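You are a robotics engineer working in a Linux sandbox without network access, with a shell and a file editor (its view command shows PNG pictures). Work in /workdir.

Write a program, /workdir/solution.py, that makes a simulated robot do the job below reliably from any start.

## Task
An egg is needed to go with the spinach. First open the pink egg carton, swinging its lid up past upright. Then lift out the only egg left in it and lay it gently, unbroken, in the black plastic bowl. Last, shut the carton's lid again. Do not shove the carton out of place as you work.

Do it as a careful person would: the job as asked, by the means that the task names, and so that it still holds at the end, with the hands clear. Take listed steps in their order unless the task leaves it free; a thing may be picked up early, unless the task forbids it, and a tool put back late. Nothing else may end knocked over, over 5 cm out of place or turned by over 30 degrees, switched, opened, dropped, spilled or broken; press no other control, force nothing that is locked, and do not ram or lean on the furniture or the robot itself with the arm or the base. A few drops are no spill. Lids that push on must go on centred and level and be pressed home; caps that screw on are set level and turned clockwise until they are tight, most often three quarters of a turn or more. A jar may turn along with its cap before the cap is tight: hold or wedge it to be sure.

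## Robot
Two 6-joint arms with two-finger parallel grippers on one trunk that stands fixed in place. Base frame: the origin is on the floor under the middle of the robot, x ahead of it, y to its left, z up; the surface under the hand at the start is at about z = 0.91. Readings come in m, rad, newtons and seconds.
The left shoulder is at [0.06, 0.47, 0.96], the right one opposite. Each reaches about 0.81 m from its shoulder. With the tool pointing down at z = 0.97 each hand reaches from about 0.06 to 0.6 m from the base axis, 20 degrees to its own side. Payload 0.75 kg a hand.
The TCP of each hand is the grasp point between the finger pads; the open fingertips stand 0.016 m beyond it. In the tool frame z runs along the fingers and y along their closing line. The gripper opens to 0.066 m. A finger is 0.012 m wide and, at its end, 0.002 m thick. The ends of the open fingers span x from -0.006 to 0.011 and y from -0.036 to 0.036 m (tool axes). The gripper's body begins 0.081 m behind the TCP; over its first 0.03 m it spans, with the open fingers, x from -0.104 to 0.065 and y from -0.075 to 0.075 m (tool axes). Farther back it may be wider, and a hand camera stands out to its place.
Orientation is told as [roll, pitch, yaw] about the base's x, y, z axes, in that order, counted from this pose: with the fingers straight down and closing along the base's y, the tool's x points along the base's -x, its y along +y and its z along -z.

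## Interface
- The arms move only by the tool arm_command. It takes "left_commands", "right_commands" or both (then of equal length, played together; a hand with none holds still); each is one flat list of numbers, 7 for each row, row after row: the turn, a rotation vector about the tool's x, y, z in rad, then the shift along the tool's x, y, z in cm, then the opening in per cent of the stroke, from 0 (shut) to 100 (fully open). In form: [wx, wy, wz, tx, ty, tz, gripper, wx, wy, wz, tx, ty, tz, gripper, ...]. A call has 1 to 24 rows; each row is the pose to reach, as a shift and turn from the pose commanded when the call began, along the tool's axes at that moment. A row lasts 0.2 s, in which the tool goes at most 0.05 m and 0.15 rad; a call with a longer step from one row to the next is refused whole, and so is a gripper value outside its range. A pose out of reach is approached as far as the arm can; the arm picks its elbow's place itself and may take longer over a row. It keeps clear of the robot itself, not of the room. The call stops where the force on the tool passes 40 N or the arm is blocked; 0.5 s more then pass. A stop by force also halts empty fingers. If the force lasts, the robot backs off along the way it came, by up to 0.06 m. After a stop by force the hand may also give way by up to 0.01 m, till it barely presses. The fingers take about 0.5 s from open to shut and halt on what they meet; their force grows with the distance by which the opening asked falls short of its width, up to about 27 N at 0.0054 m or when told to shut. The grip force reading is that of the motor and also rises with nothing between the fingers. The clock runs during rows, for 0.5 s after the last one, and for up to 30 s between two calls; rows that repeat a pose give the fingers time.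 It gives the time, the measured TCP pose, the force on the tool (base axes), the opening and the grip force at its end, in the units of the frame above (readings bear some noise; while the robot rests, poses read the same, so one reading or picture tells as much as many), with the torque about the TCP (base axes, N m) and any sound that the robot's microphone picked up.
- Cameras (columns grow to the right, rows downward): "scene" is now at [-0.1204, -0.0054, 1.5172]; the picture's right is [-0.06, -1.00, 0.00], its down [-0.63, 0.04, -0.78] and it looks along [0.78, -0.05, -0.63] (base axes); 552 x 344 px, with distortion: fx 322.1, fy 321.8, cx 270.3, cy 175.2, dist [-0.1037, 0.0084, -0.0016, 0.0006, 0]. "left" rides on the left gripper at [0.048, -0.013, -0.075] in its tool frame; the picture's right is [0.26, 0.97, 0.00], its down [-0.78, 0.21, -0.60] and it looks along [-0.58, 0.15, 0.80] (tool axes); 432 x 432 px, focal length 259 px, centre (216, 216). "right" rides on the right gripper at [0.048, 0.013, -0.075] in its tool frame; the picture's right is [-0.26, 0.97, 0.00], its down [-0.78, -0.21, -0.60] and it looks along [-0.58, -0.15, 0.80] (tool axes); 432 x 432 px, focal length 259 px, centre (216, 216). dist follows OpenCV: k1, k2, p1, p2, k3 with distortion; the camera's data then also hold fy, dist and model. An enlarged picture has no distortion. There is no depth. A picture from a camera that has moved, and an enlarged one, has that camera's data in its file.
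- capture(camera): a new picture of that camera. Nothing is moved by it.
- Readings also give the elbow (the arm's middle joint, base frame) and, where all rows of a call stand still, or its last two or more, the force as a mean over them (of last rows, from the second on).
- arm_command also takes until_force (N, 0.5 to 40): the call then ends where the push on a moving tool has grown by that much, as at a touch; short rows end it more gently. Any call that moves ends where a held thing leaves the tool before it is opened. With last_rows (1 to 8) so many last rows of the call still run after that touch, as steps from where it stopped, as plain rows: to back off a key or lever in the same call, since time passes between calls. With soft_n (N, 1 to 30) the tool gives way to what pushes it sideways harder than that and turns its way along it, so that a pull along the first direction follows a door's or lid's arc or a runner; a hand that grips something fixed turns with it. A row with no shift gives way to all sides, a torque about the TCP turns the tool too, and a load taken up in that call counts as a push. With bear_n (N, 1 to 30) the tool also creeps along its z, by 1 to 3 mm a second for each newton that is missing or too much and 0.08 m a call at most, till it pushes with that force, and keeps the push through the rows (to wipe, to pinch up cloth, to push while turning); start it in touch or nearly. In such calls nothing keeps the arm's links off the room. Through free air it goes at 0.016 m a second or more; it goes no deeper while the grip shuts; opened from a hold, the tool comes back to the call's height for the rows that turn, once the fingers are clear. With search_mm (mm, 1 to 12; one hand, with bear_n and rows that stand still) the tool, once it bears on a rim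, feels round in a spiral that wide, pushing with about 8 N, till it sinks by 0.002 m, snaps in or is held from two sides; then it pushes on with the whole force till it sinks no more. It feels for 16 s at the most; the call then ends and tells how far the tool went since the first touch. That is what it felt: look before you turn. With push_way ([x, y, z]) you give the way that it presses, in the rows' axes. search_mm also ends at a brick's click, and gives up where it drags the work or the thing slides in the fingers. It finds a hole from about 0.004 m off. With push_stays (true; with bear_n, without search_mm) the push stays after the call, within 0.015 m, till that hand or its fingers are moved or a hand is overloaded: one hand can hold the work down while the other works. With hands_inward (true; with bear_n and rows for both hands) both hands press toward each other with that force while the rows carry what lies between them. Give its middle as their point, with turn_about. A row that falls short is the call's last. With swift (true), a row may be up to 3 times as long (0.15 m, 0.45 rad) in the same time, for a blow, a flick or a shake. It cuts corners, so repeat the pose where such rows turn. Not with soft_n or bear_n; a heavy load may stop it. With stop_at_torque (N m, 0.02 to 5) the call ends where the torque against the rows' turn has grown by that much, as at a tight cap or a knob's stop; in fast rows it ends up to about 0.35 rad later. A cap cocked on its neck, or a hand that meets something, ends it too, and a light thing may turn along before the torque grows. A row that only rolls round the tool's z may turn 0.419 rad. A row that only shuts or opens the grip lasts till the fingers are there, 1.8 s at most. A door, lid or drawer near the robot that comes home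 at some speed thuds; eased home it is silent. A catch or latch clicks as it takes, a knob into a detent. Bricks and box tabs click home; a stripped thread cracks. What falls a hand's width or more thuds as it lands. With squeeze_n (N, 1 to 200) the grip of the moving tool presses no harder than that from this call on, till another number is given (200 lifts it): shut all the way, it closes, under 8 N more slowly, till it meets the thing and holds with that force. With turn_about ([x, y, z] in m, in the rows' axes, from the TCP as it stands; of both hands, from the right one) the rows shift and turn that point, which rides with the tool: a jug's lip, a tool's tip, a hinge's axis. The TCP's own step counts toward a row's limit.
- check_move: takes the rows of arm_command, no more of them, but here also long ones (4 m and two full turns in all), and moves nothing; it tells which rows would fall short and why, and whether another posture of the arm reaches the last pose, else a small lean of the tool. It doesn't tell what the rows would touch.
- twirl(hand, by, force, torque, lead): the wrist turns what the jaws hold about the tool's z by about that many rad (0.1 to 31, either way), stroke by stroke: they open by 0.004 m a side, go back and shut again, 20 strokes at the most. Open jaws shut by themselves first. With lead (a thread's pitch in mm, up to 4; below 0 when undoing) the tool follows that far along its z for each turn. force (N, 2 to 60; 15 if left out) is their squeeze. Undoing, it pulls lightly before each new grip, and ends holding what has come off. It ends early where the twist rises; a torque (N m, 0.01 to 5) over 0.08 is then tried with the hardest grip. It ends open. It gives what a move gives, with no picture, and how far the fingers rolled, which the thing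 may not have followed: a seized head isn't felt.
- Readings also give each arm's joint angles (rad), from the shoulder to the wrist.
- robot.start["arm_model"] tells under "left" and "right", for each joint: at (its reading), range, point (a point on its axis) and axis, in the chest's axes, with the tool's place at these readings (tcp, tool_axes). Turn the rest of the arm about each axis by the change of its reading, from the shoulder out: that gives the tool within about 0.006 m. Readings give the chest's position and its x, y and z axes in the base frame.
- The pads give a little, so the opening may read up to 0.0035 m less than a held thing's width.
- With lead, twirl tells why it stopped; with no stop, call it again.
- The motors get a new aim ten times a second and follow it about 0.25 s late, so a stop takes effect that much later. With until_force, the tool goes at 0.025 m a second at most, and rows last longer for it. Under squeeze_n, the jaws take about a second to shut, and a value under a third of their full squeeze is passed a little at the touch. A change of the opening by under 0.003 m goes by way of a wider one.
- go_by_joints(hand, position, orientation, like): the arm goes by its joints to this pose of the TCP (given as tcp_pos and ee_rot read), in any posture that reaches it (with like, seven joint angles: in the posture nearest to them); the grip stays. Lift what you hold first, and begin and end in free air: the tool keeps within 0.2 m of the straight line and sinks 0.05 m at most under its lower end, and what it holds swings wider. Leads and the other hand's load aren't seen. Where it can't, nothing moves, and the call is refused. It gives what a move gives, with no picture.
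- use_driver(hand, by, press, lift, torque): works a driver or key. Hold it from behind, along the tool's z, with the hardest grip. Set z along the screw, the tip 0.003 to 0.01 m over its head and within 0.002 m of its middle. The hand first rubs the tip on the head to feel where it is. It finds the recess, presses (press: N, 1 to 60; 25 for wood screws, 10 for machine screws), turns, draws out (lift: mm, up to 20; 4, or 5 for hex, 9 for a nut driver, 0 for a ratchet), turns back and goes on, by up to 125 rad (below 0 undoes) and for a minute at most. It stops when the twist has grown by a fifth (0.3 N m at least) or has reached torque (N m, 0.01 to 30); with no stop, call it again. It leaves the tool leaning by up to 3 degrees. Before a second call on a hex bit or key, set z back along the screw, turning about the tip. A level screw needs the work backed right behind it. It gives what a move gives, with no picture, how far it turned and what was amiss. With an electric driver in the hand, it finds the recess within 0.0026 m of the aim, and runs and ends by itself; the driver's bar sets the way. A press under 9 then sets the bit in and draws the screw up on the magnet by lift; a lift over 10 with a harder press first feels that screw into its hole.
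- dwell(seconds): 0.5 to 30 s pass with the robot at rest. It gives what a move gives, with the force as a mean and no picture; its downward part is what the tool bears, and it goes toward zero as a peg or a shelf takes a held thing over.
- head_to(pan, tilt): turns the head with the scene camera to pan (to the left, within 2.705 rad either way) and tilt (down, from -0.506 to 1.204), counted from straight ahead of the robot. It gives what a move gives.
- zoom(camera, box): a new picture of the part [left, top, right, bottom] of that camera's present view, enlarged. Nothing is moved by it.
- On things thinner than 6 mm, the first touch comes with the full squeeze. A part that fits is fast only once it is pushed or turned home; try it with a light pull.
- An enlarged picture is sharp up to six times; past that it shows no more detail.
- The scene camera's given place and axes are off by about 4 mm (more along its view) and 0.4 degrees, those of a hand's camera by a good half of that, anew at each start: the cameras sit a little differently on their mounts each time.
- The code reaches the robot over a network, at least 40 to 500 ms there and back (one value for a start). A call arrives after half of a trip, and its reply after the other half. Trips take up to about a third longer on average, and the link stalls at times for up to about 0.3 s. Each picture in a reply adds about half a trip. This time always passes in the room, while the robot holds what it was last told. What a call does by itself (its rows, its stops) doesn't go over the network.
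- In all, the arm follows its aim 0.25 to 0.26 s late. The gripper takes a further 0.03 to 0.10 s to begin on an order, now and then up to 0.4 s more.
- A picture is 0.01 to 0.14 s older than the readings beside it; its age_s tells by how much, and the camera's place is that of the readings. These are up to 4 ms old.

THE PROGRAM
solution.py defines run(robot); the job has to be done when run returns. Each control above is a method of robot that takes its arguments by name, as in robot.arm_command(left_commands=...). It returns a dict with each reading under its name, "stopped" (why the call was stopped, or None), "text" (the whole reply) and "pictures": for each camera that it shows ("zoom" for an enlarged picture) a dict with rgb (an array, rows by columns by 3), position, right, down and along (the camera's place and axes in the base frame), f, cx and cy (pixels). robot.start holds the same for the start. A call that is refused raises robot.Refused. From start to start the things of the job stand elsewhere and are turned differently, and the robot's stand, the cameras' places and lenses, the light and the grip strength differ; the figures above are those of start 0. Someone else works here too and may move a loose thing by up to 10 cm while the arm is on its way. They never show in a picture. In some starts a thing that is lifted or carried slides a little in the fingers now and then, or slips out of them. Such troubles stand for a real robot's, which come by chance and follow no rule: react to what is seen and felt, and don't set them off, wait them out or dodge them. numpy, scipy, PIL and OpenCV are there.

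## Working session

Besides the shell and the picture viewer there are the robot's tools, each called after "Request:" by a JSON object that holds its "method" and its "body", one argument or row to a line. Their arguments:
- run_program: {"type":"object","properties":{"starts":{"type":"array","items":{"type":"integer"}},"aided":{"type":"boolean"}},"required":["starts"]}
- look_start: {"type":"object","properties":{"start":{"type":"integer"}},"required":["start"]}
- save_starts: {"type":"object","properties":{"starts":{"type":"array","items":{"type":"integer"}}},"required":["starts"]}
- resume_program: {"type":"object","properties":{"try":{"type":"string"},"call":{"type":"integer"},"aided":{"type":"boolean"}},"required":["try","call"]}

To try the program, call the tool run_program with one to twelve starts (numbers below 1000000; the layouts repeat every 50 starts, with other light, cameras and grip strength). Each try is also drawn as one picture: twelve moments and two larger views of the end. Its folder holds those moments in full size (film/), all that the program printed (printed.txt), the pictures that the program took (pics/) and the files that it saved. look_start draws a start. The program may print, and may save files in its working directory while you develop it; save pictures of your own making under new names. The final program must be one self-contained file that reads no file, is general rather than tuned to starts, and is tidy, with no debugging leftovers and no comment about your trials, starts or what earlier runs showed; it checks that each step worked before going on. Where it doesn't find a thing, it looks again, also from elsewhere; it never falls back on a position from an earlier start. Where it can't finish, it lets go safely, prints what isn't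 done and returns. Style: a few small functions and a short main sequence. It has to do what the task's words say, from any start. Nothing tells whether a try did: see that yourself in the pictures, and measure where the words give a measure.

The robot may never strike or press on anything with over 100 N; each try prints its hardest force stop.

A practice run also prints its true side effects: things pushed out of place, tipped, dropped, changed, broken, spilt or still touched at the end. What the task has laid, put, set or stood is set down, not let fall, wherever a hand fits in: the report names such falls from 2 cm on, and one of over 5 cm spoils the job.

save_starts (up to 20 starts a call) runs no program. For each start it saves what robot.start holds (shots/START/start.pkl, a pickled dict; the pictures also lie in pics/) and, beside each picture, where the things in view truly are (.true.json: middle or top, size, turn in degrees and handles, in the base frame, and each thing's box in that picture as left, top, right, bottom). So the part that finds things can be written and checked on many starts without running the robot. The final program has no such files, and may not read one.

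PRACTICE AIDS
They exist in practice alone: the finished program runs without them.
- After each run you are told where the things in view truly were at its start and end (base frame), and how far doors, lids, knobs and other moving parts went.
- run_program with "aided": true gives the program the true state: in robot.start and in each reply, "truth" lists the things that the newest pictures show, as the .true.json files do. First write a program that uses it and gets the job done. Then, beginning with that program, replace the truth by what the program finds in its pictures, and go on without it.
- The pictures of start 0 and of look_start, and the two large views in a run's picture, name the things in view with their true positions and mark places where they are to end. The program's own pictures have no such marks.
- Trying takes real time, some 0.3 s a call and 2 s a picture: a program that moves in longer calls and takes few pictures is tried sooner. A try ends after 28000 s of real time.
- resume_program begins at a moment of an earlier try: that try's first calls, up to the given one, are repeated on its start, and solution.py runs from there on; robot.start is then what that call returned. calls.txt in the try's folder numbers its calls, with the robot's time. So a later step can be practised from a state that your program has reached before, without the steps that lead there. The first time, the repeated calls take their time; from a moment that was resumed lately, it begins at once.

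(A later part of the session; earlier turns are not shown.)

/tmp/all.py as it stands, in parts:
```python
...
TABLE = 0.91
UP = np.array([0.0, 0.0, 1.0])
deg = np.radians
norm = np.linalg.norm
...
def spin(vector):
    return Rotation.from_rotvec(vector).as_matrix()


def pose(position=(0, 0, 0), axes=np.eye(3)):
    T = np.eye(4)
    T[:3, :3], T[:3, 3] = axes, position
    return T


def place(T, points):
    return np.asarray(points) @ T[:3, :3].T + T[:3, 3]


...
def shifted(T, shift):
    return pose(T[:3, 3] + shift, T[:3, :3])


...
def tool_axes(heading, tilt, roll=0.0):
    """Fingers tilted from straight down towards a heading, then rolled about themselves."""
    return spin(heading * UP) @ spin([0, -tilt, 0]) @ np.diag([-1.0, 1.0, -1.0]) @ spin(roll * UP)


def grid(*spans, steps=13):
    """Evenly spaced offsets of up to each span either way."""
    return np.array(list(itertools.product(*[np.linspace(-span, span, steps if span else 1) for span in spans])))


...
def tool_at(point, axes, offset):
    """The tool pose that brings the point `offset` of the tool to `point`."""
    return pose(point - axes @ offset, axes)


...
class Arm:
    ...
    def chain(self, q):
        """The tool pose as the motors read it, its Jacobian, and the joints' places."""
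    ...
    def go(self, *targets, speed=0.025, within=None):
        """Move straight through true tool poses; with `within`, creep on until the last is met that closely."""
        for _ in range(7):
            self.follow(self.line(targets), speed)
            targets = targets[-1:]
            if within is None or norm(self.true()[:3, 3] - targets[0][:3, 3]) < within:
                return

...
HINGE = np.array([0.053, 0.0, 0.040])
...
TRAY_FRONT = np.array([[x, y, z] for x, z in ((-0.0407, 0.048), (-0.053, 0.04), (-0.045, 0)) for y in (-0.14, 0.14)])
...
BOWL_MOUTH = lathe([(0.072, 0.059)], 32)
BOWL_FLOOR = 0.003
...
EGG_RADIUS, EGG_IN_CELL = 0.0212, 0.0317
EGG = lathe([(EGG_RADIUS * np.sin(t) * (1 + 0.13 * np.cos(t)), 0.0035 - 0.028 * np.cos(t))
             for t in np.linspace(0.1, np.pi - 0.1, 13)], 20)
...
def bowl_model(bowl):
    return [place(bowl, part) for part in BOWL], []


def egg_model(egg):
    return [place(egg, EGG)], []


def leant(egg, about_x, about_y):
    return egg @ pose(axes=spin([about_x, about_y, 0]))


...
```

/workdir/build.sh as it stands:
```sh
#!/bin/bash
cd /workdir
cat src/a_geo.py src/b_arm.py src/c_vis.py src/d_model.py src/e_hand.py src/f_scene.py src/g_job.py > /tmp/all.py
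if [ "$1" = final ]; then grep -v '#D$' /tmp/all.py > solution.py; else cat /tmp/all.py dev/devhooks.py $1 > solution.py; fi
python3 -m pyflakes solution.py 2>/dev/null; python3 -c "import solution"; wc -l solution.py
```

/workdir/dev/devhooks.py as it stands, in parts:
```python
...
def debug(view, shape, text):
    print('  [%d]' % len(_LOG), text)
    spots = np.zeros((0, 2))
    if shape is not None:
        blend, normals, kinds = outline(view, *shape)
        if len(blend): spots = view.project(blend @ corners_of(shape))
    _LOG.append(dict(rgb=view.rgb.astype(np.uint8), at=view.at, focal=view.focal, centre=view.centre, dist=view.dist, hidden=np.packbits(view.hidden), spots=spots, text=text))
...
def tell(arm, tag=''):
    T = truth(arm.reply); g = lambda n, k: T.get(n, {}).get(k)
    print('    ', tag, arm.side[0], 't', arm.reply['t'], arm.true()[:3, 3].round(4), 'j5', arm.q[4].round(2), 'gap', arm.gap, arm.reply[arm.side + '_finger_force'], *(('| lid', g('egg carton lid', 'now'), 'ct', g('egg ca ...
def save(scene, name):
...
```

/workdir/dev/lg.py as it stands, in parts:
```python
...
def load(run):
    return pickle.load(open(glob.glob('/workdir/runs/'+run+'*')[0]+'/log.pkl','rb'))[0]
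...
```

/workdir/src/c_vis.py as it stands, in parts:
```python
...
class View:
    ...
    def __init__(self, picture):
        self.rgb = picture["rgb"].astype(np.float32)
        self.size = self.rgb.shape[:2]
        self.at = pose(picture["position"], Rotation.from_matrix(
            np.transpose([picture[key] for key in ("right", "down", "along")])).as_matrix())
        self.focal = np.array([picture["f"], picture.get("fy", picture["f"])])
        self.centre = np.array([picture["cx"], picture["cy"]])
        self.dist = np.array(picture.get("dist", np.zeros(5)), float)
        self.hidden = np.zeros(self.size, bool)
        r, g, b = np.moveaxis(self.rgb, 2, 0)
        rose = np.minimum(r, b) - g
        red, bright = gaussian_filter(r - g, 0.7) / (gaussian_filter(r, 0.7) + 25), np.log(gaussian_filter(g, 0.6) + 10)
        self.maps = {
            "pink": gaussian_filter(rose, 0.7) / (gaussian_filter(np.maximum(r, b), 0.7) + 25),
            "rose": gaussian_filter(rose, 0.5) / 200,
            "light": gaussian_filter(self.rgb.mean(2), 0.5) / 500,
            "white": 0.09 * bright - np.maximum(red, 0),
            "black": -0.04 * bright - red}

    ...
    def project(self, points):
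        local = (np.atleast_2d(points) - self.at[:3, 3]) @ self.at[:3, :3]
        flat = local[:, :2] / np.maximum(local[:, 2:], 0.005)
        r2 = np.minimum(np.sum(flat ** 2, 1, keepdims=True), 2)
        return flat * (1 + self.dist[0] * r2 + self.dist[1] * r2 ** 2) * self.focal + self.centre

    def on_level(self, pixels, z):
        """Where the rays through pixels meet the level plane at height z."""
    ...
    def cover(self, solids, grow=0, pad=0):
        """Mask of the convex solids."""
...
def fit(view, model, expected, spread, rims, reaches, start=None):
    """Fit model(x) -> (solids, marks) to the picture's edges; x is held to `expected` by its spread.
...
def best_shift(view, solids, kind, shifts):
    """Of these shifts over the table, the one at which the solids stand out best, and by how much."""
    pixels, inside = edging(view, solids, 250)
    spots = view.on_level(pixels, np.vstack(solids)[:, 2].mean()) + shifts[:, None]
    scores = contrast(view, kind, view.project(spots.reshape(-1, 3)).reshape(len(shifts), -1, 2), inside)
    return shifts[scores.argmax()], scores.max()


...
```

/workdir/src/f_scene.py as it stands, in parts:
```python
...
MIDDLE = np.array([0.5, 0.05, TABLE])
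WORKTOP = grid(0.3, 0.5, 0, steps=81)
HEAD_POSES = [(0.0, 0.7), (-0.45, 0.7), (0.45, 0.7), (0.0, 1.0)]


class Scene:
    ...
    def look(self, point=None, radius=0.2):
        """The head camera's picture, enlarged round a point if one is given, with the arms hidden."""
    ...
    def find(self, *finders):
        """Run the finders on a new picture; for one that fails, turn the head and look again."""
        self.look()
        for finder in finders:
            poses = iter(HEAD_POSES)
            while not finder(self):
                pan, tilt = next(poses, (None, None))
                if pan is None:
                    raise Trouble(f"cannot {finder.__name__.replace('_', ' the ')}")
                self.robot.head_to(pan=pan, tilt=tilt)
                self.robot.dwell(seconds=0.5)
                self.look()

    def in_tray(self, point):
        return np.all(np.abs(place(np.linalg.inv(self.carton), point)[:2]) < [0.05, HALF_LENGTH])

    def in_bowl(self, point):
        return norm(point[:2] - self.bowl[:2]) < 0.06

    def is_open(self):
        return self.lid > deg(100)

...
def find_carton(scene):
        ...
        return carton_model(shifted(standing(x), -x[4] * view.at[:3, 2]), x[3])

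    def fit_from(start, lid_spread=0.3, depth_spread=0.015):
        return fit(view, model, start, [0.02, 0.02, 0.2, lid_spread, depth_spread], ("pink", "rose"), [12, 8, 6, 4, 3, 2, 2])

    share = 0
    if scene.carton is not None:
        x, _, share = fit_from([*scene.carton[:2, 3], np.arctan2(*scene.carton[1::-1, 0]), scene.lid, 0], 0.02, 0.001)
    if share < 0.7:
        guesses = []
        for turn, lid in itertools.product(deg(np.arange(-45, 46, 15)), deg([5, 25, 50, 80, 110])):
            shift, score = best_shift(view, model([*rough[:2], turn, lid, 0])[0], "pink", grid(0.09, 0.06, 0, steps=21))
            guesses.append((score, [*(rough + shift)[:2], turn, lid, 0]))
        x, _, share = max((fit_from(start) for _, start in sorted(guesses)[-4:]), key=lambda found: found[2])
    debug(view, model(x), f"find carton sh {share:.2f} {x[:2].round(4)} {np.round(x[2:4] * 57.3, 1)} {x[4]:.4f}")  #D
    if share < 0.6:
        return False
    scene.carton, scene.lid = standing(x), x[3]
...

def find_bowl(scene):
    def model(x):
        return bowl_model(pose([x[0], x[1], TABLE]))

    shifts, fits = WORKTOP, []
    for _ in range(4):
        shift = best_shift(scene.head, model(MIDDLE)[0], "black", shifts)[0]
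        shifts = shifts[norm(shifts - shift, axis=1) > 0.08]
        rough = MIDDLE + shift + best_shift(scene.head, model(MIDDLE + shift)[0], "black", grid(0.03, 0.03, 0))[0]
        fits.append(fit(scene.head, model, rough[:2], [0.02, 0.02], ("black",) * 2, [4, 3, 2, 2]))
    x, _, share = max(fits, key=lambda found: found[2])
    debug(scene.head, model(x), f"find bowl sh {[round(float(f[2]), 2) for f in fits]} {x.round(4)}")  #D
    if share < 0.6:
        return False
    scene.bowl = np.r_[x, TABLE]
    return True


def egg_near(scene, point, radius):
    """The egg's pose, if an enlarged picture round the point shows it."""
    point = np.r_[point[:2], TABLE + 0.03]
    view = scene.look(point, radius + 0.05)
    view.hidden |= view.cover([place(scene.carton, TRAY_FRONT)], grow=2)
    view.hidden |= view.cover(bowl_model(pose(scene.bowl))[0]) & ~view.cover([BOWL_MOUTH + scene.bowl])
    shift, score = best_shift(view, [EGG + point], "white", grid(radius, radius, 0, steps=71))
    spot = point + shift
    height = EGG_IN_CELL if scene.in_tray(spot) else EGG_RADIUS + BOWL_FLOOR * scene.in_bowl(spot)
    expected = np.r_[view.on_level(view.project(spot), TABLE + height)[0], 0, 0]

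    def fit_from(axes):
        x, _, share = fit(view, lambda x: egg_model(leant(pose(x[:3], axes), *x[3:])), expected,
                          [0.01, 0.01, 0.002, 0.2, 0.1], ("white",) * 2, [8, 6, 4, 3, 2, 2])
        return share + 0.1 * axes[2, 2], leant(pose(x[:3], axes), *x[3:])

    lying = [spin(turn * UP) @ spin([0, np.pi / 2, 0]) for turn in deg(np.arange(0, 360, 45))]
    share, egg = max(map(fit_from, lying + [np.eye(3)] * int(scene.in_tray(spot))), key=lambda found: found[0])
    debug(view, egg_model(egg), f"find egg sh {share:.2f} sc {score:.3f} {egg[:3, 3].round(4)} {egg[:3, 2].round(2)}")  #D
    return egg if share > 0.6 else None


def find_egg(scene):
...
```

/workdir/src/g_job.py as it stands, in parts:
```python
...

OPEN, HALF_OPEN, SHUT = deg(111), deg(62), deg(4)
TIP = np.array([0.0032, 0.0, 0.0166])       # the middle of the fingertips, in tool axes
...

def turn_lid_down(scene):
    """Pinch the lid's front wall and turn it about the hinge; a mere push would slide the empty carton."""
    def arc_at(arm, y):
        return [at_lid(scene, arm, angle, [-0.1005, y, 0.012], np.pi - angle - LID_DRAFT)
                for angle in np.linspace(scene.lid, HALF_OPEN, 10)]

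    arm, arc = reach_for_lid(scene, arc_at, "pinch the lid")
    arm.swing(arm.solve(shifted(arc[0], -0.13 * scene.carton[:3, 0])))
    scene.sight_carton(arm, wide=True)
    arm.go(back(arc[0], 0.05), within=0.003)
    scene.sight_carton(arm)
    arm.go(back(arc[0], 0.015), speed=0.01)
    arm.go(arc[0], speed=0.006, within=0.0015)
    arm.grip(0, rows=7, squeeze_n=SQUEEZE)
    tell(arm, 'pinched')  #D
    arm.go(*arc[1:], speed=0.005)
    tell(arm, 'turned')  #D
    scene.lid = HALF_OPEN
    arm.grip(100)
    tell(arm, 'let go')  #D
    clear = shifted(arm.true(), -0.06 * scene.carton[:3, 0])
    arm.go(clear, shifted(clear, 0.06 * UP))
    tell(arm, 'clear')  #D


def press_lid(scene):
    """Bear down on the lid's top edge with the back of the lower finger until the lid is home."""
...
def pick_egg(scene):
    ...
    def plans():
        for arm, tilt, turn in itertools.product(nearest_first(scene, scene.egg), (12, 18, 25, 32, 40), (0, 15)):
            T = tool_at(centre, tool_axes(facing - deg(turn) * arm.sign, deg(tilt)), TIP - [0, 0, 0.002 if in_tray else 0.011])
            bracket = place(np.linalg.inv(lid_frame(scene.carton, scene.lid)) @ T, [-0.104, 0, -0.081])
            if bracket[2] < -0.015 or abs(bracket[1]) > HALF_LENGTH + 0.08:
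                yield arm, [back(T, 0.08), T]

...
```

View /workdir/dev/m.png

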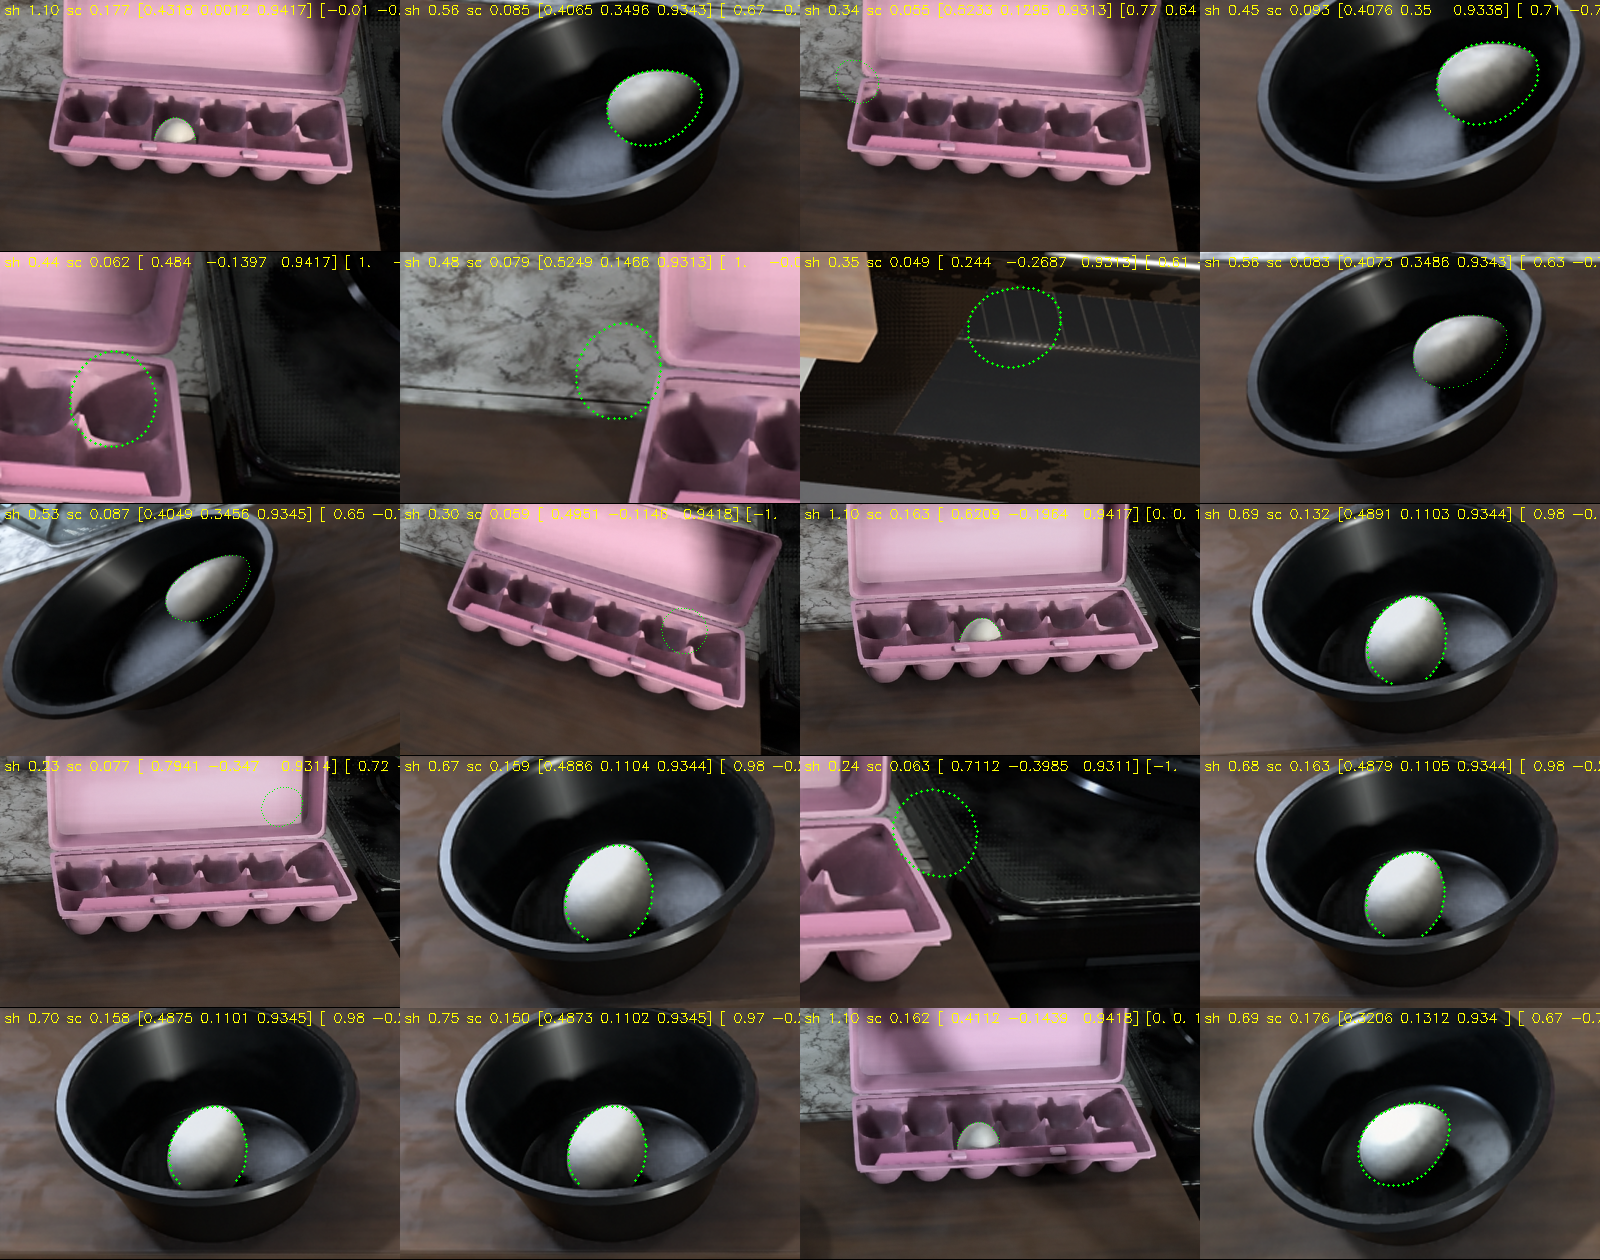

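```bash
cd /workdir && python3 - <<'E'
def sub(p,*pairs):
    s=open(p).read()
    for a,b in zip(pairs[::2],pairs[1::2]):
        assert s.count(a)==1,(p,a,s.count(a))
        s=s.replace(a,b)
    open(p,'w').write(s)
open('dev/ed.py','w').write('''def sub(p,*pairs):
    p='/workdir/src/'+p; s=open(p).read()
    for a,b in zip(pairs[::2],pairs[1::2]):
        assert s.count(a)==1,(p,a,s.count(a))
        s=s.replace(a,b)
    open(p,'w').write(s)
def swap(p,first,after,text):
    p='/workdir/src/'+p; s=open(p).read()
    a=s.index(first); b=s.index(after,a+1) if after else len(s)
    open(p,'w').write(s[:a]+text+s[b:])
''')
import sys; sys.path.insert(0,'dev')
from ed import *
sub('c_vis.py','''        red, bright = gaussian_filter(r - g, 0.7) / (gaussian_filter(r, 0.7) + 25), np.log(gaussian_filter(g, 0.6) + 10)
''','''        red, bright = gaussian_filter(r - g, 0.7) / (gaussian_filter(r, 0.7) + 25), gaussian_filter(g, 0.6)
''','''"white": 0.09 * bright - np.maximum(red, 0),''','''"white": bright / 500 - np.abs(red),''',
'''"black": -0.04 * bright - red}''','''"black": -0.04 * np.log(bright + 10) - red}''')
swap('f_scene.py','def find_bowl(scene)',None,'''def find_bowl(scene):
    """Try the blackest bowl-shaped spots of the worktop, the likeliest first, in enlarged pictures."""
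    def model(x):
        return bowl_model(pose([x[0], x[1], TABLE]))

    def fit_in(view, start, reaches):
        return fit(view, model, start[:2], [0.02, 0.02], ("black",) * 2, reaches)

    shifts, guesses = WORKTOP, []
    for _ in range(4):
        shift = best_shift(scene.head, model(MIDDLE)[0], "black", shifts)[0]
        shifts = shifts[norm(shifts - shift, axis=1) > 0.08]
        rough = MIDDLE + shift + best_shift(scene.head, model(MIDDLE + shift)[0], "black", grid(0.03, 0.03, 0))[0]
        guesses.append(fit_in(scene.head, rough, [4, 3, 2, 2]))
    for rough, _, _ in sorted(guesses, key=lambda found: -found[2]):
        view = scene.look(np.r_[rough, TABLE + 0.03], 0.25)
        x, _, share = fit_in(view, rough, [6, 4, 3, 2, 2])
        debug(view, model(x), f"find bowl sh {share:.2f} {[round(float(f[2]), 2) for f in guesses]} {x.round(4)}")  #D
        if share > 0.55:
            scene.bowl = np.r_[x, TABLE]
            return True
    return False


def egg_near(scene, point, radius):
    """How well an egg shows in an enlarged picture round the point, and its pose."""
    point = np.r_[point[:2], TABLE + 0.03]
    view = scene.look(point, 0.2)
    view.hidden |= view.cover([place(scene.carton, TRAY_FRONT)], grow=2)
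    view.hidden |= view.cover(bowl_model(pose(scene.bowl))[0]) & ~view.cover([BOWL_MOUTH + scene.bowl])
    spot = point + best_shift(view, [EGG + point], "white", grid(radius, radius, 0, steps=71))[0]
    height = EGG_IN_CELL if scene.in_tray(spot) else EGG_RADIUS + BOWL_FLOOR * scene.in_bowl(spot)
    expected = np.r_[view.on_level(view.project(spot), TABLE + height)[0], 0, 0]

    def fit_from(axes):
        x, _, share = fit(view, lambda x: egg_model(leant(pose(x[:3], axes), *x[3:])), expected,
                          [0.01, 0.01, 0.002, 0.2, 0.1], ("white",) * 2, [6, 4, 3, 2, 2])
        return share + 0.1 * axes[2, 2], leant(pose(x[:3], axes), *x[3:])

    lying = [spin(turn * UP) @ spin([0, np.pi / 2, 0]) for turn in deg(np.arange(0, 360, 45))]
    share, egg = max(map(fit_from, lying + [np.eye(3)] * int(scene.in_tray(spot))), key=lambda found: found[0])
    debug(view, egg_model(egg), f"find egg sh {share:.2f} {egg[:3, 3].round(4)} {egg[:3, 2].round(2)}")  #D
    return share + SHADED * scene.in_bowl(spot), egg


def find_egg(scene):
    """Look in the carton, in the bowl, where the egg last was and at the whitest spots of the worktop."""
    places = [(scene.carton[:3, 3], 0.15), (scene.bowl, 0.05)]
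    if scene.egg is not None:
        places.append((scene.egg[:3, 3], 0.06))
    shifts = WORKTOP[MIDDLE[0] + WORKTOP[:, 0] < scene.carton[0, 3] + HINGE[0]]
    for _ in range(4):
        shift = best_shift(scene.head, [EGG + MIDDLE + 0.025 * UP], "white", shifts)[0]
        shifts = shifts[norm(shifts - shift, axis=1) > 0.05]
        places.append((MIDDLE + shift, 0.05))
    best = 0.6
    for point, radius in places:
        score, egg = egg_near(scene, point, radius)
        if score > best:
            best, scene.egg = score, egg
        if best > 0.8:
            break
    return best > 0.6


''')
sub('f_scene.py','''HEAD_POSES = [(0.0, 0.7), (-0.45, 0.7), (0.45, 0.7), (0.0, 1.0)]
''','''HEAD_TURNS = [(0.4, 0.0), (-0.4, 0.0), (0.0, 0.25), (0.0, 0.0)]     # pan and tilt from the head's first pose
SHADED = 0.2        # the share of the egg's outline that is lost in the bowl's shade
''','''            poses = iter(HEAD_POSES)
''','''            poses = iter(np.add(HEAD_TURNS, self.robot.start["head pan, tilt"]).tolist())
''','''    if share < 0.7:
        guesses''','''    if share < 0.75:
        guesses''')
sub('g_job.py','deg(111), deg(62)','deg(105), deg(62)',
'''    arm.go(*arc[1:], speed=0.005)
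    tell(arm, 'turned')''','''    arm.go(*(shifted(T, 0.004 * UP) for T in arc[1:]), speed=0.005)
    tell(arm, 'turned')''',
'''        turn_lid_down(scene)
    press_lid(scene)''','''        turn_lid_down(scene)
    else:
        press_lid(scene)''',
'''T = tool_at(centre, tool_axes(facing - deg(turn) * arm.sign, deg(tilt)), TIP - [0, 0, 0.002 if in_tray else 0.011])''',
'''depth = [-0.0003 * max(0, tilt - 18), 0, 0.002] if in_tray else [0, 0, 0.011]
            T = tool_at(centre, tool_axes(facing - deg(turn) * arm.sign, deg(tilt)), TIP - depth)''')
sub('f_scene.py','self.lid > deg(100)','self.lid > deg(98)')
sub('../dev/devhooks.py',"'j5', arm.q[4].round(2),","'j5', arm.q[4].round(2), 'str', round(norm(arm.chain(arm.q)[2][4] - arm.shoulder), 3), 'F', round(norm(arm.reply[arm.side + '_wrist_force'])),")
E
./build.sh; python3 - <<'E'
import pickle
d=pickle.load(open('/workdir/shots/0/start.pkl','rb')); print([k for k in d]); print(d['head pan, tilt'])
for s in range(20):
    d=pickle.load(open(f'/workdir/shots/{s}/start.pkl','rb')); print(s,d['head pan, tilt'],end='; ')
E
```

```text
1082 solution.py
['stopped', 'text', 't', 'left_tcp_pos', 'left_ee_rot', 'left_wrist_force', 'left_moment', 'left_finger_gap', 'left_finger_force', 'left_joint angles', 'left_elbow', 'right_tcp_pos', 'right_ee_rot', 'right_wrist_force', 'right_moment', 'right_finger_gap', 'right_finger_force', 'right_joint angles', 'right_elbow', 'chest position', 'chest axes', 'head pan, tilt', 'pictures', 'arm_model']
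[-0.061, 0.679]
0 [-0.061, 0.679]; 1 [-0.302, 0.833]; 2 [0.115, 0.876]; 3 [-0.003, 0.71]; 4 [-0.096, 0.642]; 5 [-0.162, 0.942]; 6 [0.044, 0.754]; 7 [-0.061, 0.759]; 8 [-0.086, 0.661]; 9 [-0.026, 0.679]; 10 [0.072, 0.899]; 11 [-0.276, 0.651]; 12 [-0.026, 0.616]; 13 [-0.145, 0.703]; 14 [0.017, 0.663]; 15 [-0.024, 0.815]; 16 [-0.122, 0.796]; 17 [-0.281, 0.679]; 18 [0.035, 0.742]; 19 [-0.082, 0.778]; 
```

```bash
cd /workdir && python3 - <<'E'
import sys; sys.path.insert(0,'dev')
from ed import *
sub('f_scene.py','self.robot.head_to(pan=pan, tilt=tilt)','self.robot.head_to(pan=pan, tilt=min(tilt, 1.2))')
E
./build.sh
```

```text
1082 solution.py
```

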